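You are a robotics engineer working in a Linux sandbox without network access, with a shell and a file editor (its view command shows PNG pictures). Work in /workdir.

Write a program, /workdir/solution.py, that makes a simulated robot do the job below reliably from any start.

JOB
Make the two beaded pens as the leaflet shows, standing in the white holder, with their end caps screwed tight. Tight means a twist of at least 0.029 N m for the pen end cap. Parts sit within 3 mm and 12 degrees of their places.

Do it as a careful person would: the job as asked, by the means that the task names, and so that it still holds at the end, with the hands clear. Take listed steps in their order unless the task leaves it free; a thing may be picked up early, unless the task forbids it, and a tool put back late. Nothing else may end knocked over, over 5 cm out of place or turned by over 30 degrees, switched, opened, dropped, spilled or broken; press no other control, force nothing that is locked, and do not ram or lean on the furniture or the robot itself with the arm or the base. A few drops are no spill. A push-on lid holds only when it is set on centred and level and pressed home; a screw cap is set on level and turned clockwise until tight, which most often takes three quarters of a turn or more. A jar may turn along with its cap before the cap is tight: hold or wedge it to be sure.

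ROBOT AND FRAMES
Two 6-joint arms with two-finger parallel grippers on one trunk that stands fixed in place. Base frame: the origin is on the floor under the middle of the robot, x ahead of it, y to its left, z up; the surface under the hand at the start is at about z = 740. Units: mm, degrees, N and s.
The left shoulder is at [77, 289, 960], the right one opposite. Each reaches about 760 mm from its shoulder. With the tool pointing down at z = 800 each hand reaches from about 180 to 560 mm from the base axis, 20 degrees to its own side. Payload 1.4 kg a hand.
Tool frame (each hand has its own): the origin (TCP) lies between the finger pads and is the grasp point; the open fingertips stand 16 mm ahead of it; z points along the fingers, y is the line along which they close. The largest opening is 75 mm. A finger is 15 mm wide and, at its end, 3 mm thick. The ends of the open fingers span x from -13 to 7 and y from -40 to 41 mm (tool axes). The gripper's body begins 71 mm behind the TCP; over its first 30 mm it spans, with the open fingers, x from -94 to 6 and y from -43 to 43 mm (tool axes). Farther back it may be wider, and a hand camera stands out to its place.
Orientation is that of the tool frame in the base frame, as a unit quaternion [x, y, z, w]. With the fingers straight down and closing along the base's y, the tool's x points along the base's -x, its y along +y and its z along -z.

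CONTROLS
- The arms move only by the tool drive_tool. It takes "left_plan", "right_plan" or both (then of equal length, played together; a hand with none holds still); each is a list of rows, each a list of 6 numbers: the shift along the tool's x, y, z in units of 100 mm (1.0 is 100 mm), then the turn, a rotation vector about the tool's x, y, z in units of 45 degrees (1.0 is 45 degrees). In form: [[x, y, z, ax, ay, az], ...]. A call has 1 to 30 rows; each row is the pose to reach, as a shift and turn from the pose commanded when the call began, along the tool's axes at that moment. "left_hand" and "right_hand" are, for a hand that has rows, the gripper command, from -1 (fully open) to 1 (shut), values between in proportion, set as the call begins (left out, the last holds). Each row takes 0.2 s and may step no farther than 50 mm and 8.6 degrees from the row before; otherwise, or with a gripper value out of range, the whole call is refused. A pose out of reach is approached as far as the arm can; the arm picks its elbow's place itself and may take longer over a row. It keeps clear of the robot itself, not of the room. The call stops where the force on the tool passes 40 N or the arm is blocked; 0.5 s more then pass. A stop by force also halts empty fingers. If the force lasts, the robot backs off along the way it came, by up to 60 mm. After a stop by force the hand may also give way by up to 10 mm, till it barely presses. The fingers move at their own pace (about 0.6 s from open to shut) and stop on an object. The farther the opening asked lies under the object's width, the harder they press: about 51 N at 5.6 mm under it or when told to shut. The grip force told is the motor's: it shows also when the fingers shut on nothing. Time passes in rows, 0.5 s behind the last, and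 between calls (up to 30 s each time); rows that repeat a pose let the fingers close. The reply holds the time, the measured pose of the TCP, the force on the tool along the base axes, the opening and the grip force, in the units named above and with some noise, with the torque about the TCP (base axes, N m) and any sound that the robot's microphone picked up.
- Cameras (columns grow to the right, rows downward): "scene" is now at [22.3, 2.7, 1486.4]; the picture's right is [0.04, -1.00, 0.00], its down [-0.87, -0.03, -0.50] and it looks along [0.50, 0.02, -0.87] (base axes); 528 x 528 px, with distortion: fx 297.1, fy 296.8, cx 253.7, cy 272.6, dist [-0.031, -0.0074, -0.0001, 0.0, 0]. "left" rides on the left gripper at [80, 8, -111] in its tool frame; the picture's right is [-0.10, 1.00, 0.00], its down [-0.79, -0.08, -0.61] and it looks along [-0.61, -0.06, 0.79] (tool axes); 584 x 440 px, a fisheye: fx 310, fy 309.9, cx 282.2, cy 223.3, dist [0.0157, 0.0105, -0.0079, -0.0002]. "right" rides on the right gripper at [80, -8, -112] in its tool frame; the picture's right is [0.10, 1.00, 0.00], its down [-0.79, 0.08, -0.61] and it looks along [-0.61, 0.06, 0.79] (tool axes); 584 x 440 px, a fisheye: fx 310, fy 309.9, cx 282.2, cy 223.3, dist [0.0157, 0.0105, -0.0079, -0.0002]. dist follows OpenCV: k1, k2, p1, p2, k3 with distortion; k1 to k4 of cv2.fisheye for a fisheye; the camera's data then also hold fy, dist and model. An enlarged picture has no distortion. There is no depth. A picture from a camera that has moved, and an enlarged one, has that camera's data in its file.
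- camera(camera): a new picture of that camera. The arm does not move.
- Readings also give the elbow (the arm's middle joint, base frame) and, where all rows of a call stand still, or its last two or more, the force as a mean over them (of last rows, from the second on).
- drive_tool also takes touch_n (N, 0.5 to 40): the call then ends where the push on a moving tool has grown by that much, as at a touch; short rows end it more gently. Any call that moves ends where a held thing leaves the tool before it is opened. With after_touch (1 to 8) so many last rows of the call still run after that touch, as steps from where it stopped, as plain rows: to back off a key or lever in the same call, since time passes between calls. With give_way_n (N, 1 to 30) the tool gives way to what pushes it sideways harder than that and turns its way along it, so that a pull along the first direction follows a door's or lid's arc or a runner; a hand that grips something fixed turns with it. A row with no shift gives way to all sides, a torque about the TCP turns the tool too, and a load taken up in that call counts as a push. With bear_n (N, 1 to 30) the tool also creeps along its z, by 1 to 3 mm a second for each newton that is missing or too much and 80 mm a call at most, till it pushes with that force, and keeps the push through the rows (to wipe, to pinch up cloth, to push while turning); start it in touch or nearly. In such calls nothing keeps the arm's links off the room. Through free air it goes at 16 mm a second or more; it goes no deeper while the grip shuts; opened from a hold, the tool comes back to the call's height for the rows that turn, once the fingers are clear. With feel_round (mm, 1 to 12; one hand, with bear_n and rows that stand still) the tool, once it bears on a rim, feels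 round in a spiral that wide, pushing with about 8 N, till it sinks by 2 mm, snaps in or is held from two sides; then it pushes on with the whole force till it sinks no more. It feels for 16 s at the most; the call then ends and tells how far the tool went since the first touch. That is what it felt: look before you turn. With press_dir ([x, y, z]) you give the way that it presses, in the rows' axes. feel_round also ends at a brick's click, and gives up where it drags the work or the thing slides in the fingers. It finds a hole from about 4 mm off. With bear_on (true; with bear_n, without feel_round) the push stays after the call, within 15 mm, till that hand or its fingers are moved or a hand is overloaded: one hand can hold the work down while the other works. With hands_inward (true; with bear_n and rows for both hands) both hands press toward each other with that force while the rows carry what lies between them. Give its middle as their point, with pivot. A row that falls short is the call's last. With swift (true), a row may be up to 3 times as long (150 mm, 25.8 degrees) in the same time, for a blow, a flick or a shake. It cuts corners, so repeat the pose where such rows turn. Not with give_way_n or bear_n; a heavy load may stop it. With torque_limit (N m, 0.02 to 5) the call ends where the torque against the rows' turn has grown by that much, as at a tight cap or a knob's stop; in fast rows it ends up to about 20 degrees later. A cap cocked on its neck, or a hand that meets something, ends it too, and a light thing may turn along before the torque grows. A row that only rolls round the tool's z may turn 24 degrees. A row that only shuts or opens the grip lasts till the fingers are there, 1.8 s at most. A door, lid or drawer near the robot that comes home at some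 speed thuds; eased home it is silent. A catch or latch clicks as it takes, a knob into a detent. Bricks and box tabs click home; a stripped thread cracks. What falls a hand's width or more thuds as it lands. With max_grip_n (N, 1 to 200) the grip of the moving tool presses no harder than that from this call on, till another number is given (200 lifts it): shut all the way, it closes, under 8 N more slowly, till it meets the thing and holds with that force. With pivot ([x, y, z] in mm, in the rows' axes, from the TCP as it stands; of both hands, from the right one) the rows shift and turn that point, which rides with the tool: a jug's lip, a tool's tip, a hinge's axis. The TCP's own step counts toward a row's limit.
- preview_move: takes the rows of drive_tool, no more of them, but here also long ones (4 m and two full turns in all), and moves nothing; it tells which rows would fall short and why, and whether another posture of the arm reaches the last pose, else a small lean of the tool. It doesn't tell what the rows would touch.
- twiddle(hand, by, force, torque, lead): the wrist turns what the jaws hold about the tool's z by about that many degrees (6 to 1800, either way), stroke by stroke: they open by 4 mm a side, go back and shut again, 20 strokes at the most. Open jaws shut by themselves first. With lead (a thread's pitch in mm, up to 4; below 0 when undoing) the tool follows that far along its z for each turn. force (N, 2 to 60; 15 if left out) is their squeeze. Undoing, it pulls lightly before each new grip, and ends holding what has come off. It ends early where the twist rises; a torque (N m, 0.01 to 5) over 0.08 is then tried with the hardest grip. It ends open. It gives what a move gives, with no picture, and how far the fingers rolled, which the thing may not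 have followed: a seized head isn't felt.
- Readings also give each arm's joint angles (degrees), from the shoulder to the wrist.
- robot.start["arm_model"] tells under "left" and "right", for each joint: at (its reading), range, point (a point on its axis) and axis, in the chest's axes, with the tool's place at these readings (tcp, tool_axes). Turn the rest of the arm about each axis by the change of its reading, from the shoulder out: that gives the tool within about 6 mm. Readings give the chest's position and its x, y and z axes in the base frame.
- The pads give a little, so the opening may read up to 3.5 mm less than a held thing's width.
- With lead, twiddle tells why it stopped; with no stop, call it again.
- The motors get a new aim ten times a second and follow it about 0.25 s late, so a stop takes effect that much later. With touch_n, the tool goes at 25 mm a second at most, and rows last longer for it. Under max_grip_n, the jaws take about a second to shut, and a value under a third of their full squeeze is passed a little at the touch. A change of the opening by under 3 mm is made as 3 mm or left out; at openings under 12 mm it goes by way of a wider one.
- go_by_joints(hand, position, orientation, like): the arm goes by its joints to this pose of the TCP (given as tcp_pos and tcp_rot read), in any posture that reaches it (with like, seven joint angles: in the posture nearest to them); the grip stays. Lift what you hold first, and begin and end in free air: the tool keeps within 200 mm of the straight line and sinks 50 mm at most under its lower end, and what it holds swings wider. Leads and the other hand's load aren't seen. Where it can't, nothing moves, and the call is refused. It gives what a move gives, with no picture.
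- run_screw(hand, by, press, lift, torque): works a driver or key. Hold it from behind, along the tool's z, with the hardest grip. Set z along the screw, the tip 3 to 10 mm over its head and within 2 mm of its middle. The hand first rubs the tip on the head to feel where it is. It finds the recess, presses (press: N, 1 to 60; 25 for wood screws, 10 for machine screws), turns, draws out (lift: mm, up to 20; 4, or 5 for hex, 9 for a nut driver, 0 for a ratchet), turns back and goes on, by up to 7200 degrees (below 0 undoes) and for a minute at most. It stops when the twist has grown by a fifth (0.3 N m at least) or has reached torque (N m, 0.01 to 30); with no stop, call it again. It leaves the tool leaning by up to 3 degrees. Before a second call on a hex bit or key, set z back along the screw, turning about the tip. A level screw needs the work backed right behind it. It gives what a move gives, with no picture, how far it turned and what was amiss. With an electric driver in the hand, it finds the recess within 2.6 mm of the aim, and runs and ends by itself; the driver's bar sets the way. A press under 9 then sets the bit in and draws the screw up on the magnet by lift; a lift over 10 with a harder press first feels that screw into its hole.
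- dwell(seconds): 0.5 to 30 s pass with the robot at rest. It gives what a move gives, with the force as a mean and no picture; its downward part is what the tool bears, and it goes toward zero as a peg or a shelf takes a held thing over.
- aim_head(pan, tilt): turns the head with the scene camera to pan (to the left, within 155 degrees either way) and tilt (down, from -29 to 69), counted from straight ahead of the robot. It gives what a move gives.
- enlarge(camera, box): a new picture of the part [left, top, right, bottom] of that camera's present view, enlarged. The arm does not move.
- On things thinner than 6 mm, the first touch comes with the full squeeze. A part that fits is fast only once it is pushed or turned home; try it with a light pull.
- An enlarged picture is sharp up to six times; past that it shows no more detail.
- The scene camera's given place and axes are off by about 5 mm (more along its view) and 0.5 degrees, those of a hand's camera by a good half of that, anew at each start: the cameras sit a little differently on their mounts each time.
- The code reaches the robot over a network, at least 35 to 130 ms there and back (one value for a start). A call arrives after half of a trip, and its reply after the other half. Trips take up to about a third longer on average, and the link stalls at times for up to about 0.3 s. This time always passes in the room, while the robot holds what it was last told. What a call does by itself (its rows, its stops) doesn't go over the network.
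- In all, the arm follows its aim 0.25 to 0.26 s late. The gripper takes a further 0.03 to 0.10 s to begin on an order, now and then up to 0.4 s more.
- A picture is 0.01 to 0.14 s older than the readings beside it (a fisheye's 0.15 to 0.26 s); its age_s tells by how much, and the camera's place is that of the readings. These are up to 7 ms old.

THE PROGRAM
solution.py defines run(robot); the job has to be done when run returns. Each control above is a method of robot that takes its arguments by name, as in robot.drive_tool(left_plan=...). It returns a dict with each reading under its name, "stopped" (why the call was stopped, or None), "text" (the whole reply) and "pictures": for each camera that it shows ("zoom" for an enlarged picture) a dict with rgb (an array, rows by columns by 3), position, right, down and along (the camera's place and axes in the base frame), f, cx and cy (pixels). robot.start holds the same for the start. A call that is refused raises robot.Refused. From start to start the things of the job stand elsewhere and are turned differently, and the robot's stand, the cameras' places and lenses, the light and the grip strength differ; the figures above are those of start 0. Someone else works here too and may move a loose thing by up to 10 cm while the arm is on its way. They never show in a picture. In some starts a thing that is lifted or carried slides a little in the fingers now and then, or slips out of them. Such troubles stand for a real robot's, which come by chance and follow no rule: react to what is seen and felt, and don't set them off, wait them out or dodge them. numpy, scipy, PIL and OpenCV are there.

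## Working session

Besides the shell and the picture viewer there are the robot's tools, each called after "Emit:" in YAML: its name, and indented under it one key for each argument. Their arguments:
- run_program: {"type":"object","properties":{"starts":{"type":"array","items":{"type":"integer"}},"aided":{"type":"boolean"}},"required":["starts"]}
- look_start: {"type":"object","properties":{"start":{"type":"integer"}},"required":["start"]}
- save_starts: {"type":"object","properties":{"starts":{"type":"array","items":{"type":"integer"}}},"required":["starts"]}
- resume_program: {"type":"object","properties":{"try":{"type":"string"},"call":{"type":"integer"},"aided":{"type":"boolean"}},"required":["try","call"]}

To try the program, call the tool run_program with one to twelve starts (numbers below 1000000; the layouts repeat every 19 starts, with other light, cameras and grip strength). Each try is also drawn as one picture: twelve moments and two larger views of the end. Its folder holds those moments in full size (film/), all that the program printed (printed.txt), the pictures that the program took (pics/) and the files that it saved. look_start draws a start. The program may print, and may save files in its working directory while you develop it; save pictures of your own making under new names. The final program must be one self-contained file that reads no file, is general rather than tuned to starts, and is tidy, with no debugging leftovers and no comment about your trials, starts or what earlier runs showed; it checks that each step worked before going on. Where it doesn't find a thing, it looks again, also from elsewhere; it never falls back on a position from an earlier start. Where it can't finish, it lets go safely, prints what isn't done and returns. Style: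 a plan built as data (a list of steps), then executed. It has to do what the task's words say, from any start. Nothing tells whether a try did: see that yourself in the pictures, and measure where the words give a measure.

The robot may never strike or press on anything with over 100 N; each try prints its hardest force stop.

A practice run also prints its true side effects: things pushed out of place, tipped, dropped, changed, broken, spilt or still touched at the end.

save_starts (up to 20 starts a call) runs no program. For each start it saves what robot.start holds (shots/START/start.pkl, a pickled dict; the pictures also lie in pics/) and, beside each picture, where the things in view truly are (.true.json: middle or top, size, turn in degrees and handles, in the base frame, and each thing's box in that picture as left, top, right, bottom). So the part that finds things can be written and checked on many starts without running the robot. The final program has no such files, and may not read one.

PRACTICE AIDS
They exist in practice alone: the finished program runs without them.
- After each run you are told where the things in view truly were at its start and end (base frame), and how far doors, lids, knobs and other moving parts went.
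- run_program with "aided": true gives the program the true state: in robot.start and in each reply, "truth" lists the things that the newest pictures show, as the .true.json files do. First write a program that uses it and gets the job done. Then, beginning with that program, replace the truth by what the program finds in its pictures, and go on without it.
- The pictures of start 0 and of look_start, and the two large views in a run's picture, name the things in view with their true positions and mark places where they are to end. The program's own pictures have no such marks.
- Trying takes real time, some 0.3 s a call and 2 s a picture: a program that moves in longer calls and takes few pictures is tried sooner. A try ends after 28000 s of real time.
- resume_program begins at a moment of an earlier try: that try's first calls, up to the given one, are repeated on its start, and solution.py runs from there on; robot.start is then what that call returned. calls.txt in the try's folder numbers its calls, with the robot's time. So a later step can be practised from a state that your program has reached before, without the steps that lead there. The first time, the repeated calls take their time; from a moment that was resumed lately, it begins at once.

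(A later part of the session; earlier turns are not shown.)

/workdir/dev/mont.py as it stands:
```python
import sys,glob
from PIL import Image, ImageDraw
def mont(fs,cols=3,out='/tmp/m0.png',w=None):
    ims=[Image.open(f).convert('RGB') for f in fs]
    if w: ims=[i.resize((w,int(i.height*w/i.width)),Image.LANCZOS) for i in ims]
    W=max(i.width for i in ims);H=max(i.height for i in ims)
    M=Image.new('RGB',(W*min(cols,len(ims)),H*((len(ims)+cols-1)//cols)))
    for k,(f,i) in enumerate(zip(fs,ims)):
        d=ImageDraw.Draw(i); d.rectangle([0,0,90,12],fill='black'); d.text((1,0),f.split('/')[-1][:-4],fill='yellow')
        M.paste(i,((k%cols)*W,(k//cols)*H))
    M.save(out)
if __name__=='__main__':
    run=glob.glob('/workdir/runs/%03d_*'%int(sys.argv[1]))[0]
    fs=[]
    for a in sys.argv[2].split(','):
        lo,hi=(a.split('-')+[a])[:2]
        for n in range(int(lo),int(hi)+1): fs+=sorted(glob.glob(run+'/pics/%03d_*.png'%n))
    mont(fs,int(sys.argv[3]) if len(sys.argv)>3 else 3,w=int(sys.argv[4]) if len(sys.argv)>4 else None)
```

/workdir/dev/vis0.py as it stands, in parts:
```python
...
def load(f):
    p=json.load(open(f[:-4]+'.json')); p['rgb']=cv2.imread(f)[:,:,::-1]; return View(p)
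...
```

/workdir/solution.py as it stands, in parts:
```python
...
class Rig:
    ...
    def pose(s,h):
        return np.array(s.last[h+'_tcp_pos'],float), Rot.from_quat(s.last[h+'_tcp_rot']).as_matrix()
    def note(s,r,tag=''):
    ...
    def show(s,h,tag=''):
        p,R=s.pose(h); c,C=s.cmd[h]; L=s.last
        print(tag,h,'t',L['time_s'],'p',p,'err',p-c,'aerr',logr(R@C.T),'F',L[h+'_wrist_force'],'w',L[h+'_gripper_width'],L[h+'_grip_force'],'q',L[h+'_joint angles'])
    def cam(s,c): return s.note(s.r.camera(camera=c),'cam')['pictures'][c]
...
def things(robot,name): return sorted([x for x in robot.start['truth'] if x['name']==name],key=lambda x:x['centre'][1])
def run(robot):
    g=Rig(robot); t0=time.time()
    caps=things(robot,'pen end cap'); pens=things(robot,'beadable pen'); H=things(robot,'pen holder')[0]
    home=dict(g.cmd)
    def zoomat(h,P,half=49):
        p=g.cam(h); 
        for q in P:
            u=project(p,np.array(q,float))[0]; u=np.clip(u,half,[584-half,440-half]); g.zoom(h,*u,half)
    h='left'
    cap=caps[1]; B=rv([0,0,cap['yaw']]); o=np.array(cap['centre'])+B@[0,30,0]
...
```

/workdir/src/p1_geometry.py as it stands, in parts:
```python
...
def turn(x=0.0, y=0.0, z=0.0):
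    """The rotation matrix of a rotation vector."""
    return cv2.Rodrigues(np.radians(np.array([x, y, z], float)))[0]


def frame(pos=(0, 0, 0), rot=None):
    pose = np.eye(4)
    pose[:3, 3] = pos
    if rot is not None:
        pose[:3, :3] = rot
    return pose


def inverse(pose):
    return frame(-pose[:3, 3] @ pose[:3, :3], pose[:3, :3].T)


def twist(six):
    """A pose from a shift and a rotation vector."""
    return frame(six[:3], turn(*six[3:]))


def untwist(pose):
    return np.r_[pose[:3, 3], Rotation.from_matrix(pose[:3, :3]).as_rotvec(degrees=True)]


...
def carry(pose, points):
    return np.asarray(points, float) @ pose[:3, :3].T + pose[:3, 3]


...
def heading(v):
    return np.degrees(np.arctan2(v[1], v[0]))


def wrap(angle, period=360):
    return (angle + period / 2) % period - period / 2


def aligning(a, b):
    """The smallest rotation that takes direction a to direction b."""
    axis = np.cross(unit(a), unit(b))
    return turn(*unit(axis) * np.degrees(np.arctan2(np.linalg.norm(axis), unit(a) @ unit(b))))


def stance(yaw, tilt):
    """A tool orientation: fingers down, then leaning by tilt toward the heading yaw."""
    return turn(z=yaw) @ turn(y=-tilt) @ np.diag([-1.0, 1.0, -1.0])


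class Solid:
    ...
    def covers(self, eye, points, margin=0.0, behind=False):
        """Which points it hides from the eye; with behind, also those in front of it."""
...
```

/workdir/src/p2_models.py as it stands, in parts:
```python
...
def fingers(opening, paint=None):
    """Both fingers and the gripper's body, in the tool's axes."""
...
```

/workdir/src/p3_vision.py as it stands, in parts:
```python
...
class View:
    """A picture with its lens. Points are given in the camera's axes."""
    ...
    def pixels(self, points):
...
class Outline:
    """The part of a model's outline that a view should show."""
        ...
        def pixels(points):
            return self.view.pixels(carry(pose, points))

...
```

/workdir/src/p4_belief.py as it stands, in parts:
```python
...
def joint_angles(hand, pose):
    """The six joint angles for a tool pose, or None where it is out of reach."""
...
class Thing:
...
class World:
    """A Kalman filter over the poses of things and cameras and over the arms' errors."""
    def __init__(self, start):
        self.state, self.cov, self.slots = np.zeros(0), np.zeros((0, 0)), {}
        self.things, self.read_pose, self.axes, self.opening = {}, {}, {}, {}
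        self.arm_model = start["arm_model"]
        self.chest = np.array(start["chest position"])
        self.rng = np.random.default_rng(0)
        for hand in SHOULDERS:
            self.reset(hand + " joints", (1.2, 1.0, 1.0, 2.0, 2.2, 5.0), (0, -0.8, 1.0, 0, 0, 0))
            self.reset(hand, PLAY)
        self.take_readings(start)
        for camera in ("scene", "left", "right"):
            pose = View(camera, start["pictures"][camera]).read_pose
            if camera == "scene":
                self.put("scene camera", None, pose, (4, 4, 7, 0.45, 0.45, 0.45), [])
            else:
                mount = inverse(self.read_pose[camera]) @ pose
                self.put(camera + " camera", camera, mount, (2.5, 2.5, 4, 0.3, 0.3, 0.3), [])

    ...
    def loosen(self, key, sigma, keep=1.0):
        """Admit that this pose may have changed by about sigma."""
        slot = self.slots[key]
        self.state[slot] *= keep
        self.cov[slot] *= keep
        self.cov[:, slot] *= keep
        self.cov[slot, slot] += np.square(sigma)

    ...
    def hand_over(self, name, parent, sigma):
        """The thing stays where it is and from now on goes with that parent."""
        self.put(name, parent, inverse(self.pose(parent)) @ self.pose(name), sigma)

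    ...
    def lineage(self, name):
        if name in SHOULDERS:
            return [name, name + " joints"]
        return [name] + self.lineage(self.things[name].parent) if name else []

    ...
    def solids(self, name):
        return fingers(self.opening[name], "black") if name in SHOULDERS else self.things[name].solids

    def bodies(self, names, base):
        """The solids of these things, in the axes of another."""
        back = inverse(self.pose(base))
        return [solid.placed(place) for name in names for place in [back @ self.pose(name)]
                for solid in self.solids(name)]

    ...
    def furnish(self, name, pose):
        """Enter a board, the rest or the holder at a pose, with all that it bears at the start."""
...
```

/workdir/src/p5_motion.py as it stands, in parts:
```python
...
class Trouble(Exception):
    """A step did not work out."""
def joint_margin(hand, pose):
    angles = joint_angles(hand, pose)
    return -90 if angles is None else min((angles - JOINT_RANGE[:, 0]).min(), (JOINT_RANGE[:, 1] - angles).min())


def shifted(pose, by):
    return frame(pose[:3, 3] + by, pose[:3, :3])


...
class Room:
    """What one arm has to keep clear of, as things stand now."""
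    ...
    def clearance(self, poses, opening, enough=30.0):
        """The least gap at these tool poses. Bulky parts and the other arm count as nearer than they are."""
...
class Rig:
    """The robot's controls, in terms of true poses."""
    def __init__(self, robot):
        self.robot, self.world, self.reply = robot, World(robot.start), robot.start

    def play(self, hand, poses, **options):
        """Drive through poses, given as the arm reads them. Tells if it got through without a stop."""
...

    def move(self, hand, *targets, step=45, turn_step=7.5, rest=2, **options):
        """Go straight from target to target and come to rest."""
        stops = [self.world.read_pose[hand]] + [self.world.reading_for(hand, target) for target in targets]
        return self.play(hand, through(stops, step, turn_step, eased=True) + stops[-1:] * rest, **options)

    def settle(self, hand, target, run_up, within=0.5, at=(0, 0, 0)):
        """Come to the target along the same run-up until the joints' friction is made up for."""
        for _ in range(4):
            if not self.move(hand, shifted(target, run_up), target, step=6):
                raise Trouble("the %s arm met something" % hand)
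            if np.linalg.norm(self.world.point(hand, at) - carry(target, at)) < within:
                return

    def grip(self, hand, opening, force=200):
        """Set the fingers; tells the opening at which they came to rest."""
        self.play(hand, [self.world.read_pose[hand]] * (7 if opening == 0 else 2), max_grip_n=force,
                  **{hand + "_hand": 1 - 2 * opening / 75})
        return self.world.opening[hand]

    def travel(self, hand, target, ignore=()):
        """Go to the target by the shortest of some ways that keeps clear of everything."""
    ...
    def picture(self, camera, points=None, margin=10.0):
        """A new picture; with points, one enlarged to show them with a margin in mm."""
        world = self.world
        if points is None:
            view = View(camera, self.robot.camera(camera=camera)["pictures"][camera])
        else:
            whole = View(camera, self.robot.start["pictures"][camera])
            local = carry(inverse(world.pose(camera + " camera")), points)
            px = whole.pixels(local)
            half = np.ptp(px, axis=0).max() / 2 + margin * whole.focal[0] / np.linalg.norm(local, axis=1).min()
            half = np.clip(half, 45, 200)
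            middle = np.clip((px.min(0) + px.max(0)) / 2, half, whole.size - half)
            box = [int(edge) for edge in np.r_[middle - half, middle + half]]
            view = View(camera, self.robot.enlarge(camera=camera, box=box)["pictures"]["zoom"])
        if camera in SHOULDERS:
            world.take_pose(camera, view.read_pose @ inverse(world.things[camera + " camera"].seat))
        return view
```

```bash
cd /workdir; sed -i 's/turn_step=7.5/turn_step=7/' src/p5_motion.py
cat > src/p6_postures.py <<'EOF'


# ---------------------------------------------------------------- choosing postures

GRASP = np.array([0.0, 0.0, 10.5])  # where a thing sits between the pads, in the tool's axes
PEN_HOLD = 122.0                    # where the rod is taken, from the pen's tip


def tool_at(point, rot):
    return frame(point - rot @ GRASP, rot)


def backed(pose, by):
    """The tool pose drawn back along its fingers."""
    return pose @ frame((0, 0, -by))


def bearing(hand, point):
    return heading(point[:2] - SHOULDERS[hand])


def strain(hand, *poses):
    """A cost for coming near the joints' limits."""
    margin = min(joint_margin(hand, pose) for pose in poses)
    return np.inf if margin < 0 else max(0, 18 - margin) ** 2 / 8


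def crowding(gap, wanted):
    """A cost for coming nearer to something than wanted."""
    return 100 * max(0, 1 - gap / wanted) ** 2 + 1000 * (gap < 0)


def cheapest(options, further_cost, what):
    """From (cost, option) pairs, the option that costs least with its further cost."""
    best = (900, None)
    for cost, option in sorted(options, key=lambda pair: pair[0]):
        if cost >= best[0]:
            break
        best = min(best, (cost + further_cost(option), option), key=lambda pair: pair[0])
    if best[1] is None:
        raise Trouble("no posture for " + what)
    return best


def vantage(world, hand, points, distance, slope, way=None, worker=None, subject=()):
    """A tool pose from which the hand's camera sees the points well.

    It looks down by about slope; way holds the headings it should rather look along; worker is the
    other hand's pose and opening at that time; subject names things that don't count as in the way.
    """
    middle, room = np.mean(points, axis=0), Room(world, hand, other=worker)
    mount = world.things[hand + " camera"].seat[:3, 3]
    screens = Room(world, hand, ignore=[n for n in world.things if n in subject or OTHER[hand] in world.lineage(n)])
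    options = []
    for aside, tilt, scale, above in itertools.product(range(-90, 91, 10), range(0, 81, 10), (1, 1.2, 1.5, 1.9),
                                                       (17, 27)):
        yaw = bearing(hand, middle) + aside
        rot = stance(yaw, tilt)
        eye = middle - distance * scale * rot @ turn(y=-above) @ UP
        pose = frame(eye - rot @ mount, rot)
        off = np.abs(wrap(yaw - np.array(way))).min() if way else aside / 3
        cost = (off / 9) ** 2 + ((90 - tilt - above - slope) / 9) ** 2 + 25 * (scale - 1) + (above > 20)
        if cost < 80:
            options.append((cost + strain(hand, pose), pose))

    def further_cost(pose):
        eye = carry(pose, mount)
        hidden = np.any([solid.covers(eye, np.array(points), 6) for solid in screens.bodies], axis=0).mean()
        bulk = room.other[room.other[:, 3] > 0]
        sight = np.linspace(eye, middle, 20)
        return (crowding(room.clearance([pose], 75), 25) + 150 * hidden
                + crowding((cdist(sight, bulk[:, :3]) - bulk[:, 3]).min(), 20))

    return cheapest(options, further_cost, "a look")[1]


def pen_grasp(world, hand, name, hole):
    """How to take a lying pen by its rod: the cost, the tool's orientation, and that over the hole."""
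    pose, room = world.pose(name), Room(world, hand, ignore=[name])
    point, axis = carry(pose, PEN_HOLD * UP), pose[:3, 2]
    options = []
    for back, lean, aside in itertools.product((10, 20, 30), range(-35, 36, 7), range(-30, 31, 10)):
        take = turn(*axis * lean) @ stance(heading(axis), -back)
        put = stance(bearing(hand, hole) + aside, 90 - back)
        poses = [tool_at(point, take), backed(tool_at(point, take), 45), tool_at(hole + (PEN_HOLD + 20) * UP, put),
                 tool_at(hole + (PEN_HOLD - 35) * UP, put)]
        options.append((((back - 20) / 5) ** 2 + (lean / 12) ** 2 + (aside / 12) ** 2 + strain(hand, *poses),
                        (take, put, poses)))
    cost, (take, put, _) = cheapest(options, lambda option: crowding(room.clearance(option[2], 24), 8), "the " + name)
    return cost, take, put
EOF
cat > src/p8_skills.py <<'EOF'


# ---------------------------------------------------------------- skills

FURNITURE = ["left board", "right board", "rest", "holder"]


class Maker(Rig):
    """The steps of the job."""

    def look(self, camera, names, points=None, margin=10.0):
        """Take a picture and fit these things in it. Tells for each whether it was found."""
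        view = self.picture(camera, points, margin)
        return [self.world.fit(view, name, whole=name in FURNITURE) for name in names]

    def park(self, hand):
        yaw = 8 if hand == "left" else -8
        self.travel(hand, frame((*SHOULDERS[hand] + turn(z=yaw)[:2, 0] * 300, 1070), stance(yaw, 40)))

    def survey(self, hand, name):
        world = self.world
        self.travel(hand, vantage(world, hand, [world.point(name, 20 * UP)], 250, 60, subject=list(world.things)))
        self.look(hand, [hand, name])

    def hole(self, name):
        """The mouth of the hole for this pen, in the holder's axes: the pink pen stands to the left."""
        holes = sorted(((x, 0, HOLDER_TOP) for x in HOLES), key=lambda hole: -self.world.point("holder", hole)[1])
        return np.array(self.holes.setdefault(name, holes[name != "pink pen"]))

    def close_in(self, hand, name, local, rot, near):
        """Bring the open fingers round a point of a thing, checking by eye."""
        world = self.world
        for _ in range(3):
            target = tool_at(world.point(name, local), rot)
            self.settle(hand, target, rot @ (0, 0, -10), at=GRASP)
            self.look(hand, [name], [world.point(name, local)], near)
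            miss = carry(inverse(world.pose(hand)), world.point(name, local)) - GRASP
            if (np.abs(miss) < (1.2, 0.7, 1.2)).all():
                return

    def take_pen(self, name):
        world, hand = self.world, "left"
        _, take, self.put = pen_grasp(world, hand, name, world.point("holder", self.hole(name)))
        self.grip(hand, 24)
        self.travel(hand, backed(tool_at(world.point(name, PEN_HOLD * UP), take), 45))
        self.look(hand, [hand, "rest", name])
        self.close_in(hand, name, PEN_HOLD * UP, take, 55)
        self.grip(hand, 0, 25)
        world.hand_over(name, hand, (1, 1, 1, 2, 2, 0.01))
        self.move(hand, shifted(world.pose(hand), 35 * UP), step=12)
        self.look(hand, [name], [world.point(name, z * UP) for z in (40, 140)])

    def upright(self, hand, name, foot, rot):
        """The tool pose, near this orientation, at which the held thing stands upright on a point."""
        held = inverse(self.world.pose(hand)) @ self.world.pose(name)
        rot = aligning(rot @ held[:3, 2], UP) @ rot
        return frame(foot - rot @ held[:3, 3], rot)

    def stand_pen(self, name):
        world, hand, watcher = self.world, "left", "right"

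        def over_hole(height):
            return self.upright(hand, name, world.point("holder", self.hole(name)) + height * UP, self.put)

        def span(*heights):
            return [world.point("holder", self.hole(name)) + z * UP for z in heights]

        self.travel(hand, over_hole(20))
        yaw = heading(self.put[:, 2])
        self.travel(watcher, vantage(world, watcher, span(0, 40, 80), 260, 25, (yaw - 80, yaw + 80), subject=["holder"]))
        self.look(watcher, ["holder"])
        self.look(hand, [name])
        for _ in range(4):
            world.loosen(name, (0.5, 0.5, 0.3, 0.5, 0.5, 0))
            self.look(watcher, ["holder", name], span(-10, 130))
            self.look(hand, [name], [world.point(name, z * UP) for z in (40, 140)])
            off = carry(inverse(world.pose("holder")), [world.point(name, z * UP) for z in (0, 100)]) - self.hole(name)
            if np.abs(off[:, :2]).max() < 1.0:
                break
            self.settle(hand, over_hole(6), (0, 6, 8), at=GRASP)
        self.move(hand, over_hole(-20), step=4)
        self.look(watcher, ["holder", name], span(-10, 130))
        self.grip(hand, 30)
        world.put(name, "holder", frame(self.hole(name) - 25 * UP), (0.2, 0.2, 8, 0.5, 0.5, 0.01))
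        self.look(watcher, ["holder", name], span(-10, 130))
        self.move(hand, backed(world.pose(hand), 50))
EOF
cat > dev/hook.py <<'EOF'


# ================================================================ DEV ONLY
import pickle, time, traceback
np.set_printoptions(precision=2, suppress=True, linewidth=200)
LOGF = open('log.txt', 'w'); REC = []; LAST = []; STATE = dict(n=0, t=0)
def say(*a): print('%3d %6.1f' % (STATE['n'], STATE['t']), *a, file=LOGF, flush=True)
class Recorder:
    def __init__(s, robot): s.r = robot; s.start = robot.start; s.Refused = robot.Refused; s.keep('start', {}, robot.start)
    def keep(s, name, kw, r):
        q = {k: v for k, v in r.items() if k != 'pictures'}
        q['pictures'] = {c: {a: b for a, b in p.items() if a != 'rgb'} for c, p in (r.get('pictures') or {}).items()}
        REC.append((name, kw, q)); STATE['t'] = r.get('time_s', STATE['t'])
    def __getattr__(s, name):
        def call(**kw):
            r = getattr(s.r, name)(**kw); STATE['n'] += 1; s.keep(name, kw, r); return r
        return call
_reg = register
def register(*a):
    r = _reg(*a); LAST[:] = r; return r
def overlay(W, v, names):
    im = (v.rgb * 255).astype(np.uint8).copy(); cam = v.camera + ' camera'; every = [*W.things, *SHOULDERS]
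    for n in [m for m in every if any(k == m or (k in FURNITURE and k in W.lineage(m)) for k in names)]:
        pose = inverse(W.pose(cam)) @ W.pose(n); o = Outline(v, pose, W.solids(n), W.bodies([m for m in every if m != n], cam))
        for q in v.pixels(carry(pose, o.points)):
            cv2.circle(im, tuple(int(round(a * 16)) for a in q), 12, (255, 0, 0) if 'pink' not in n and 'orange' not in n else (0, 255, 0), -1, cv2.LINE_AA, 4)
    return im
_fit = World.fit
def fit(W, v, name, *a, **k):
    ok = _fit(W, v, name, *a, **k); say('   fit', v.camera, name, 'OK' if ok else 'FAIL', '%.2f' % LAST[2], LAST[0])
    v.names = getattr(v, 'names', []) + [name]
    if STATE.get('draw', True): cv2.imwrite('ov_%03d.jpg' % STATE['n'], overlay(W, v, v.names)[:, :, ::-1], [cv2.IMWRITE_JPEG_QUALITY, 88])
    return ok
World.fit = fit
_play = Rig.play
def play(s, hand, poses, **k):
    ok = _play(s, hand, poses, **k); r = s.reply; e = untwist(inverse(poses[-1]) @ s.world.read_pose[hand])
    say('play', hand, len(poses), {a: round(b, 2) if isinstance(b, float) else b for a, b in k.items()} or '', 'at', s.world.point(hand).round(1), 'err', s.world.read_pose[hand][:3, 3] - poses[-1][:3, 3], '%.1f' % np.linalg.norm(e[3:]),
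        'F', r[hand + '_wrist_force'], 'w', r[hand + '_gripper_width'], r[hand + '_grip_force'], r['stopped'] or '', ' | '.join(l for l in r['text'].split('\n') if l and not any(l.startswith(x) for x in ('left_', 'right_', 'time_s', 'chest', 'head', 'truth')))[:260])
    return ok
Rig.play = play
def _traced(name):
    f = getattr(Maker, name)
    def g(s, *a, **k):
        say('==', name, *[x for x in a if isinstance(x, str)]); r = f(s, *a, **k); return r
    setattr(Maker, name, g)
for _n in list(vars(Maker)):
    if callable(getattr(Maker, _n)) and _n not in ('look', 'hole', 'upright', '__init__'): _traced(_n)
def from_truth(T):
    out = {}; caps = sorted([x for x in T if x['name'] == 'pen end cap'], key=lambda x: x['centre'][1])
    for n, c, y in (('right board', caps[0], 30), ('left board', caps[1], -30)):
        R = turn(z=c['yaw']); out[n] = frame((*(c['centre'] - R @ [0, y, 0])[:2], 740), R)
    P = [x for x in T if x['name'] == 'beadable pen']; R = turn(z=P[0]['yaw'])
    out['rest'] = frame((*(np.mean([p['centre'] for p in P], 0) - R @ [3, 0, 0])[:2], 740), R)
    H = [x for x in T if x['name'] == 'pen holder'][0]; out['holder'] = frame((*H['centre'][:2], 740), turn(z=H['yaw']))
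    return out
def checkpoint(m, tag):
    pickle.dump({k: v for k, v in vars(m).items() if k not in ('robot', 'reply')} | {'world': {k: v for k, v in vars(m.world).items() if k != 'things'}, 'things': {n: (t.parent, t.seat) for n, t in m.world.things.items()}}, open('ck_%03d.pkl' % STATE['n'], 'wb')); say('CHECKPOINT', tag)
def restore(robot, data):
    m = Maker.__new__(Maker); d = pickle.loads(data); W = World.__new__(World); vars(W).update(d.pop('world'))
    S = dict(PARTS, **{'left board': BOARD, 'right board': BOARD, 'rest': REST, 'holder': HOLDER, 'pink pen': pen('pink'), 'teal pen': pen('teal')})
    W.things = {n: Thing(p, s, S.get(n, [])) for n, (p, s) in d.pop('things').items()}
    vars(m).update(d); m.world, m.robot, m.reply = W, robot, robot.start; return m
def run(robot):
    try: main(Recorder(robot))
    except Exception: say(traceback.format_exc()); print(traceback.format_exc()[-600:])
    pickle.dump(REC, open('rec.pkl', 'wb'))
EOF
python3 - <<'EOF'
s=open('/workdir/src/p5_motion.py').read()
s=s.replace('''        self.robot, self.world, self.reply = robot, World(robot.start), robot.start
''','''        self.robot, self.world, self.reply = robot, World(robot.start), robot.start
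        self.lenses = {hand: View(hand, robot.start["pictures"][hand]) for hand in SHOULDERS}
''').replace('''whole = View(camera, self.robot.start["pictures"][camera])''','''whole = self.lenses[camera]''')
open('/workdir/src/p5_motion.py','w').write(s)
s=open('/workdir/dev/hook.py').read()
s=s.replace("if k not in ('robot', 'reply')} |","if k not in ('robot', 'reply', 'lenses')} | {'lenses': {h: {a: b for a, b in vars(v).items() if a not in ('rgb', 'hsv', 'maps')} for h, v in m.lenses.items()}} |")
s=s.replace("    vars(m).update(d);","    for h, v in list(d['lenses'].items()): d['lenses'][h] = View.__new__(View); vars(d['lenses'][h]).update(v)\n    vars(m).update(d);")
open('/workdir/dev/hook.py','w').write(s)
EOF
cat > dev/build.py <<'EOF'
"build.py [experiment [checkpoint.pkl]] -> solution.py"
import sys,glob,base64
s=''.join(open(f).read() for f in sorted(glob.glob('/workdir/src/p*.py')))
if len(sys.argv)>1:
    s=s.replace('\ndef run(robot):','\ndef real_run(robot):')+open('/workdir/dev/hook.py').read()
    if len(sys.argv)>2: s+='import base64\nCK=base64.b64decode(%r)\nSTATE["n"]=%d\n'%(base64.b64encode(open(sys.argv[2],'rb').read()),int(sys.argv[2][-7:-4]))
    s+=open(f'/workdir/dev/{sys.argv[1]}.py').read()
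compile(s,'solution.py','exec'); open('/workdir/solution.py','w').write(s)
EOF
cat > dev/x1.py <<'EOF'
def main(robot):
    m=Maker(robot); m.holes={}; W=m.world
    for n,p in from_truth(robot.start['truth']).items(): W.furnish(n,p)
    for h in SHOULDERS: m.park(h)
    for h in ('right','left'):
        m.survey(h,h+' board'); m.survey(h,'holder')
        if h=='right': m.park(h)
    m.survey('left','rest')
    checkpoint(m,'surveyed')
    m.take_pen('pink pen'); checkpoint(m,'taken')
    m.stand_pen('pink pen'); checkpoint(m,'stood')
EOF
cat > dev/fake.py <<'EOF'
"kinematic dry run of solution.py (dev build): fake.py layouts..."
import sys,os,pickle,json,time
os.makedirs('/tmp/fake',exist_ok=True); os.chdir('/tmp/fake')
exec(compile(open('/workdir/solution.py').read(),'solution.py','exec'),globals())
class Fake:
    class Refused(Exception): pass
    def __init__(s,st):
        s.start=pickle.load(open(f'/workdir/shots/{st}/start.pkl','rb')); s.start['truth']=json.load(open(f'/workdir/shots/{st}/pics/000_scene.true.json'))['things']
        s.r={k:v for k,v in s.start.items() if k not in('pictures','truth','arm_model')}; s.r['text']=''; s.worst=99; s.calls=0
    def drive_tool(s,**k):
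        r=s.r=dict(s.r); s.calls+=1
        for h in SHOULDERS:
            if h+'_plan' in k:
                p0=frame(r[h+'_tcp_pos'],Rotation.from_quat(r[h+'_tcp_rot']).as_matrix()); rows=np.array(k[h+'_plan'])*np.repeat([100,45],3)
                d=np.diff(np.r_[np.zeros((1,6)),rows],axis=0); assert np.linalg.norm(d[:,:3],axis=1).max()<50 and len(rows)<=30
                a=np.linalg.norm(d[:,3:],axis=1).max()
                if a>8.6: s.big=max(getattr(s,'big',0),a)
                for row in rows: p=p0@twist(row); s.worst=min(s.worst,joint_margin(h,p))
                r[h+'_tcp_pos']=p[:3,3]; r[h+'_tcp_rot']=Rotation.from_matrix(p[:3,:3]).as_quat(); r[h+'_joint angles']=np.insert(joint_angles(h,p),2,0); r['time_s']+=.2*len(rows)+.6
                if h+'_hand' in k: r[h+'_gripper_width']=(1-k[h+'_hand'])*37.5 or s.width()
        return r
    def width(s): return 1.
Maker.look=lambda s,c,names,*a,**k:(STATE.__setitem__('pics',STATE.get('pics',0)+1),[True]*len(names))[1]
if os.path.exists('/workdir/dev/fake_extra.py'): exec(open('/workdir/dev/fake_extra.py').read())
_ch=cheapest
def cheapest(o,f,what):
    r=_ch(o,f,what); COST.append((what,r[0])); say('   cheapest',what,'%.1f'%r[0]); return r
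for st in map(int,sys.argv[1:] or range(19)):
    COST=[]; LOGF=open(f'log{st}.txt','w'); STATE.update(n=0,t=0,pics=0); f=Fake(st); t=time.time(); run(f)
    print(st,'margin %.0f'%f.worst,'calls',f.calls,'pics',STATE['pics'],'sim %.0f'%f.r['time_s'],'cpu %.0f'%(time.time()-t),getattr(f,'big',''),[(w,round(c)) for w,c in COST if c>20])
EOF
python3 dev/build.py x1 && python3 dev/fake.py
```

```text
0 margin 2 calls 19 pics 14 sim 53 cpu 1  []
1 margin 9 calls 19 pics 14 sim 55 cpu 1  []
2 margin 11 calls 19 pics 14 sim 54 cpu 1  []
3 margin 6 calls 19 pics 14 sim 54 cpu 1  []
4 margin 1 calls 19 pics 14 sim 53 cpu 1  [('the pink pen', 28)]
5 margin 7 calls 19 pics 14 sim 54 cpu 1  []
6 margin 13 calls 20 pics 14 sim 58 cpu 1  []
7 margin 3 calls 19 pics 14 sim 53 cpu 1  []
8 margin 0 calls 19 pics 14 sim 51 cpu 1  []
9 margin 6 calls 19 pics 14 sim 54 cpu 1  []
10 margin 4 calls 19 pics 14 sim 53 cpu 1  []
11 margin 3 calls 19 pics 14 sim 53 cpu 1  []
12 margin 7 calls 19 pics 14 sim 54 cpu 1  []
13 margin 2 calls 19 pics 14 sim 53 cpu 1  []
14 margin 4 calls 19 pics 14 sim 55 cpu 1  []
15 margin 6 calls 19 pics 14 sim 54 cpu 1  []
16 margin 1 calls 19 pics 14 sim 53 cpu 1  []
17 margin 8 calls 19 pics 14 sim 55 cpu 1  []
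18 margin 4 calls 19 pics 14 sim 55 cpu 1  []
```

Emit:
run_program:
  starts: [2]
  aided: true

```text
start 2: the program ran to its end; ended at 98 s after 56 calls; force stops 0; side effects: none; picture: runs/007_start2/film.png
truly, at the start (base frame, mm): pen holder middle [488.0, 78.0, 760.0], turned 78.0 degrees; beadable pen middle [344.0, 128.0, 764.0], turned -83.0 degrees; round bead middle [537.0, 310.0, 769.0], turned -69.0 degrees; faceted bead middle [376.0, -201.0, 769.0], turned -120.0 degrees; flower bead middle [500.0, 238.0, 774.0], turned -69.0 degrees; round bead middle [483.0, -136.0, 769.0], turned -120.0 degrees; beadable pen middle [387.0, 133.0, 764.0], turned -83.0 degrees; round bead middle [428.0, -231.0, 769.0], turned -120.0 degrees; star bead middle [431.0, -106.0, 774.0], turned -120.0 degrees; faceted bead middle [557.0, 258.0, 769.0], turned -69.0 degrees; round bead middle [462.0, 340.0, 769.0], turned -69.0 degrees; pen end cap middle [481.0, 289.0, 769.0], turned -69.0 degrees; pen end cap middle [455.0, -183.0, 769.0], turned -120.0 degrees; short divider middle [390.0, -620.0, 764.0], turned -90.0 degrees; long divider middle [430.0, -620.0, 764.0], turned -90.0 degrees; short divider middle [470.0, -620.0, 764.0], turned -90.0 degrees
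truly, at the end (base frame, mm): pen holder middle [488.0, 78.0, 760.0], turned 78.0 degrees; beadable pen middle [497.0, 117.0, 822.0], turned -36.0 degrees; round bead middle [537.0, 310.0, 769.0], turned -69.0 degrees; faceted bead middle [376.0, -201.0, 769.0], turned -120.0 degrees; flower bead middle [500.0, 238.0, 774.0], turned -69.0 degrees; round bead middle [483.0, -136.0, 769.0], turned -120.0 degrees; beadable pen middle [387.0, 133.0, 764.0], turned -133.0 degrees; round bead middle [428.0, -231.0, 769.0], turned -120.0 degrees; star bead middle [431.0, -106.0, 774.0], turned -120.0 degrees; faceted bead middle [557.0, 258.0, 769.0], turned -69.0 degrees; round bead middle [462.0, 340.0, 769.0], turned -69.0 degrees; pen end cap middle [481.0, 289.0, 769.0], turned -69.0 degrees; pen end cap middle [455.0, -183.0, 769.0], turned -120.0 degrees; pen rest middle [365.0, 134.0, 752.0], turned -83.0 degrees; pin board middle [509.0, 299.0, 754.0], turned -69.0 degrees; heart bead middle [403.0, -153.0, 774.0], turned -120.0 degrees
```

```bash
cd /workdir; cat > dev/ov.py <<'EOF'
"ov.py RUN[_start] a-b,c cols width -> /tmp/m0.png from overlays"
import sys,glob
sys.path.insert(0,'/workdir/dev')
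from mont import mont
r,_,st=sys.argv[1].partition('_')
run=glob.glob('/workdir/runs/%03d_start%s'%(int(r),st or '*'))[0]; fs=[]
for a in sys.argv[2].split(','):
    lo,hi=(a.split('-')+[a])[:2]
    for n in range(int(lo),int(hi)+1): fs+=glob.glob(run+'/ov_%03d.jpg'%n) or sorted(glob.glob(run+'/pics/%03d_*.png'%n))
mont(fs,int(sys.argv[3]) if len(sys.argv)>3 else 4,w=int(sys.argv[4]) if len(sys.argv)>4 else 440)
EOF
cut -c1-230 runs/007_start2/log.txt; python3 dev/ov.py 7 13-56 5 360
```

```text
  0    0.0 == park left
  1    3.0 play left 12  at [ 356.2  341.6 1070.3] err [-0.84 -0.11  0.3 ] 0.4 F [0.9, -0.1, 0.9] w 75.1 0.0  left joints allow a turn about the tool's z of: [120.0, -120.0]
  1    3.0 == park right
  2    6.0 play right 12  at [ 357.2 -342.3 1068.9] err [ 0.16 -0.59 -1.1 ] 0.4 F [0.6, -0.8, 0.6] w 75.1 0.1  right joints allow a turn about the tool's z of: [120.0, -120.0]
  2    6.0 == survey right right board
  3    9.2 play right 12  at [ 413.4 -165.8  889.7] err [1.39 0.16 2.02] 0.7 F [0.1, -1.3, -0.1] w 75.1 0.0  right joints allow a turn about the tool's z of: [120.0, -120.0]
  4    9.2    fit right right OK 0.86 [-2.13 -0.22 -2.53 -0.18 -0.09  0.16]
  4    9.2    fit right right board OK 0.81 [ 2.88 -8.76 -2.93 -2.53  0.57 -0.7 ]
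  4    9.2 == survey right holder
  5   12.3 play right 10  at [436.2  43.3 877.4] err [-3.25 -1.88  2.76] 0.5 F [-1.3, -1.4, -0.3] w 75.1 0.0  right joints allow a turn about the tool's z of: [120.0, -120.0]
  6   12.3    fit right right OK 0.95 [ 0.02 -0.01 -0.19 -0.02 -0.06  0.05]
  6   12.3    fit right holder OK 0.98 [-0.7  -2.24  3.7  -0.23 -0.48  0.34]
  6   12.3 == park right
  7   16.8 play right 18  at [ 361.5 -340.8 1065.4] err [ 4.54  0.96 -5.4 ] 0.4 F [0.2, 0.8, -0.6] w 75.1 0.1  right joints allow a turn about the tool's z of: [120.0, -120.0]
  7   16.8 == survey left left board
  8   19.8 play left 11  at [494.2 292.7 888.6] err [0.92 0.89 1.9 ] 0.9 F [-1.5, -0.3, -1.0] w 75.1 0.0  left joints allow a turn about the tool's z of: [120.0, -120.0]
  9   19.8    fit left left OK 0.98 [-1.55  2.42 -2.31 -0.09  0.05  0.  ]
  9   19.8    fit left left board OK 0.77 [-5.27  0.39 -0.59  1.04  2.47 -8.77]
  9   19.8 == survey left holder
 10   23.0 play left 11  at [469.7  76.4 887.8] err [-0.61 -0.16  0.98] 0.5 F [-0.9, 0.2, -0.5] w 75.1 0.0  left joints allow a turn about the tool's z of: [110.0, -130.0]
 11   23.0    fit left left OK 0.82 [-0.06  0.02  0.    0.03  0.1   0.02]
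 11   23.0    fit left holder OK 0.96 [-1.31 -0.97  2.64 -0.23  0.1  -0.82]
 11   23.0 == survey left rest
 12   25.4 play left 7  at [347.2 132.6 884.9] err [-0.39 -1.37 -2.71] 0.6 F [1.5, -1.9, 0.3] w 75.1 0.1  left joints allow a turn about the tool's z of: [110.0, -130.0]
 13   25.4    fit left left OK 0.94 [ 0.06  0.04 -0.05 -0.    0.1   0.02]
 13   25.4    fit left rest OK 0.61 [ 3.41 -0.25 -1.72  0.35 -0.64  0.25]
 13   25.4 CHECKPOINT surveyed
 13   25.4 == take_pen pink pen
 14   27.1 play left 2 {'max_grip_n': 200, 'left_hand': 0.36} at [347.3 132.9 886.2] err [-0.22 -0.38 -0.05] 0.2 F [2.0, -0.4, 0.0] w 24.4 0.1  left joints allow a turn about the tool's z of: [110.0, -130.0]
 15   30.9 play left 16  at [345.9  61.8 818.7] err [0.87 1.01 3.51] 0.8 F [-0.8, 1.0, 0.5] w 24.4 0.1  left joints allow a turn about the tool's z of: [80.0, -160.0]
 16   30.9    fit left left OK 0.79 [ 1.2   0.02 -0.21  0.01 -0.04  0.07]
 16   30.9    fit left rest OK 0.78 [ 0.3   0.6   3.94  0.29 -0.08 -0.26]
 16   30.9    fit left pink pen OK 0.82 [ 0.35 -0.07 -0.32 -0.03 -0.05  0.02]
 16   30.9 == close_in left pink pen
 17   34.6 play left 14  at [347.8  72.3 775.5] err [-1.37 -3.49  1.09] 0.4 F [0.2, 0.0, -0.1] w 24.4 0.1  left joints allow a turn about the tool's z of: [80.0, -160.0]
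 18   36.8 play left 8  at [351.4  75.8 774.7] err [ 2.31 -0.07  0.8 ] 0.2 F [-0.3, -0.6, 0.6] w 24.4 0.0  left joints allow a turn about the tool's z of: [80.0, -160.0]
 19   38.9 play left 8  at [348.2  77.5 773.2] err [-0.89  1.73 -0.63] 0.2 F [-0.3, -0.4, 1.1] w 24.4 0.0  left joints allow a turn about the tool's z of: [80.0, -160.0]
 20   41.1 play left 8  at [349.2  75.9 772.9] err [ 0.11  0.13 -0.87] 0.1 F [0.9, -1.0, 0.2] w 24.4 0.1  left joints allow a turn about the tool's z of: [80.0, -160.0]
 21   41.1    fit left pink pen OK 0.98 [-1.03  0.62  0.61  0.3   0.1   0.02]
 22   43.6 play left 9  at [349.3  73.9 774.3] err [ 0.06 -1.53  0.36] 0.1 F [0.7, -0.2, -0.5] w 24.4 0.1  left joints allow a turn about the tool's z of: [80.0, -160.0]
 23   45.8 play left 8  at [347.8  76.2 772.3] err [-1.34  0.75 -1.58] 0.3 F [0.3, -0.2, -0.9] w 24.4 0.0  left joints allow a turn about the tool's z of: [80.0, -160.0]
 24   48.2 play left 9  at [349.7  74.4 774.9] err [ 0.46 -0.97  1.06] 0.5 F [1.7, -0.1, 0.8] w 24.4 0.1  left joints allow a turn about the tool's z of: [80.0, -160.0]
 25   50.3 play left 8  at [349.6  74.8 774.5] err [ 0.36 -0.68  0.72] 0.4 F [1.0, 0.5, 0.1] w 24.4 0.0  left joints allow a turn about the tool's z of: [80.0, -160.0]
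 26   50.3    fit left pink pen OK 0.97 [-0.96  0.09 -0.3   0.01  0.03  0.03]
 27   52.8 play left 8  at [348.7  75.2 773.8] err [-0.61 -0.21 -0.2 ] 0.3 F [-0.2, -0.4, 0.3] w 24.4 0.0  left joints allow a turn about the tool's z of: [80.0, -160.0]
 28   55.0 play left 8  at [348.4  76.2 771.7] err [-0.9   0.79 -2.24] 0.3 F [0.2, -0.5, 0.1] w 24.4 0.1  left joints allow a turn about the tool's z of: [80.0, -160.0]
 29   57.3 play left 9  at [349.5  74.7 775.2] err [ 0.1  -0.71  1.29] 0.2 F [2.1, -2.9, -0.1] w 24.4 0.0  left joints allow a turn about the tool's z of: [80.0, -160.0]
 30   59.5 play left 8  at [349.9  74.  775.2] err [ 0.5  -1.31  1.37] 0.2 F [0.4, -0.2, 0.4] w 24.4 0.0  left joints allow a turn about the tool's z of: [80.0, -160.0]
 31   59.5    fit left pink pen OK 0.98 [-0.57  0.23  0.05  0.01  0.13  0.03]
 32   62.4 play left 7 {'max_grip_n': 25, 'left_hand': 1.0} at [348.8  75.4 773.5] err [-1.76  0.21 -1.74] 0.2 F [0.3, 0.2, 0.1] w 1.5 25.6  left joints allow a turn about the tool's z of: [80.0, -160.0]
 33   64.4 play left 7  at [347.7  77.6 803.2] err [-1.16  2.21 -5.76] 0.6 F [0.4, -0.4, -1.1] w 1.5 25.3  left joints allow a turn about the tool's z of: [80.0, -160.0]
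 34   64.4    fit left pink pen OK 0.99 [-0.02 -0.6   1.33  0.07 -0.62  0.01]
 34   64.4 CHECKPOINT taken
 34   64.4 == stand_pen pink pen
 36   72.3 play left 31  at [490.3 117.  927.6] err [ 0.53 -1.15  3.38] 0.5 F [-0.3, -0.5, 0.3] w 1.5 25.9  left joints allow a turn about the tool's z of: [110.0, -120.0]
 37   76.5 play right 17  at [429.4  34.6 913.9] err [-1.17 -1.73  2.05] 0.3 F [-0.1, -0.6, 0.5] w 75.1 0.1  right joints allow a turn about the tool's z of: [130.0, -110.0]
 38   76.5    fit right holder OK 0.93 [ 0.52  1.41  0.32  0.26 -0.17  0.06]
 39   76.5    fit left pink pen OK 0.92 [-0.43 -0.02 -0.19  0.32 -0.4   0.  ]
 40   76.5    fit right holder OK 1.00 [ 0.13  0.67  0.53  0.2  -0.03  0.03]
 40   76.5    fit right pink pen OK 0.88 [-1.19 -4.37 -1.12 -1.31  1.01 -0.17]
 41   76.5    fit left pink pen OK 0.95 [-0.3   0.18  0.04  0.13  0.03  0.  ]
 42   79.4 play left 8  at [488.9 119.1 910.9] err [-0.73  1.34  0.5 ] 0.6 F [-0.4, 0.0, 0.3] w 1.5 25.6  left joints allow a turn about the tool's z of: [110.0, -120.0]
 43   81.7 play left 8  at [488.5 117.9 907.5] err [-0.95  0.02 -2.73] 0.4 F [-0.2, 0.4, 0.7] w 1.5 25.8  left joints allow a turn about the tool's z of: [110.0, -120.0]
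 44   84.0 play left 9  at [489.2 118.  909.5] err [-0.33  0.24 -0.71] 0.2 F [-0.2, 1.2, -0.2] w 1.5 25.4  left joints allow a turn about the tool's z of: [110.0, -120.0]
 45   86.2 play left 8  at [490.  118.  911.6] err [0.48 0.15 1.4 ] 0.1 F [-0.6, 0.6, -0.2] w 1.5 25.6  left joints allow a turn about the tool's z of: [110.0, -120.0]
 46   86.2    fit right holder OK 1.00 [ 0.18 -0.11 -0.14  0.02  0.02 -0.05]
 46   86.2    fit right pink pen OK 0.90 [-0.33  1.71 -0.28  0.32  0.1   0.05]
 47   86.2    fit left pink pen OK 0.96 [-0.13 -0.05  0.02 -0.01  0.    0.  ]
 48   88.8 play left 8  at [490.6 116.8 912.7] err [ 0.8  -1.01  2.57] 0.7 F [0.9, 0.0, 0.1] w 1.5 26.0  left joints allow a turn about the tool's z of: [110.0, -120.0]
 49   91.0 play left 8  at [489.5 117.7 909.9] err [-0.29 -0.11 -0.32] 0.2 F [0.1, 0.4, -0.3] w 1.5 25.9  left joints allow a turn about the tool's z of: [110.0, -120.0]
 50   91.0    fit right holder OK 1.00 [ 0.05 -0.07  0.01  0.01  0.02 -0.03]
 50   91.0    fit right pink pen OK 0.90 [-0.18  0.17 -0.29 -0.21  0.04 -0.01]
 51   91.0    fit left pink pen OK 0.92 [-0.14 -0.03  0.04  0.02  0.05  0.  ]
 52   94.5 play left 12  at [489.7 117.4 885.6] err [-0.03 -0.12  1.25] 0.2 F [-0.2, 0.6, -0.9] w 1.5 25.0  left joints allow a turn about the tool's z of: [110.0, -120.0]
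 53   94.5    fit right holder OK 1.00 [ 0.11  0.02  0.04  0.05  0.07 -0.04]
 53   94.5    fit right pink pen OK 0.96 [ 0.21  0.09 -0.12 -0.09  0.08 -0.01]
 54   95.9 play left 2 {'max_grip_n': 200, 'left_hand': 0.2} at [489.9 117.2 885.5] err [-0.1 -0.3  0. ] 0.0 F [-0.1, 0.6, 0.8] w 30.3 0.1  left joints allow a turn about the tool's z of: [110.0, -120.0]
 55   95.9    fit right holder OK 0.80 [-0.04 -0.05  0.06  0.01  0.09 -0.06]
 55   95.9    fit right pink pen OK 0.95 [ 0.05 -0.13 -9.24 -0.04  0.08 -0.  ]
 56   97.6 play left 4  at [448.7 134.3 902.6] err [ 1.86 -1.17 -0.57] 0.3 F [1.4, -1.4, -0.6] w 30.3 0.0  left joints allow a turn about the tool's z of: [110.0, -120.0]
 56   97.6 CHECKPOINT stood
```

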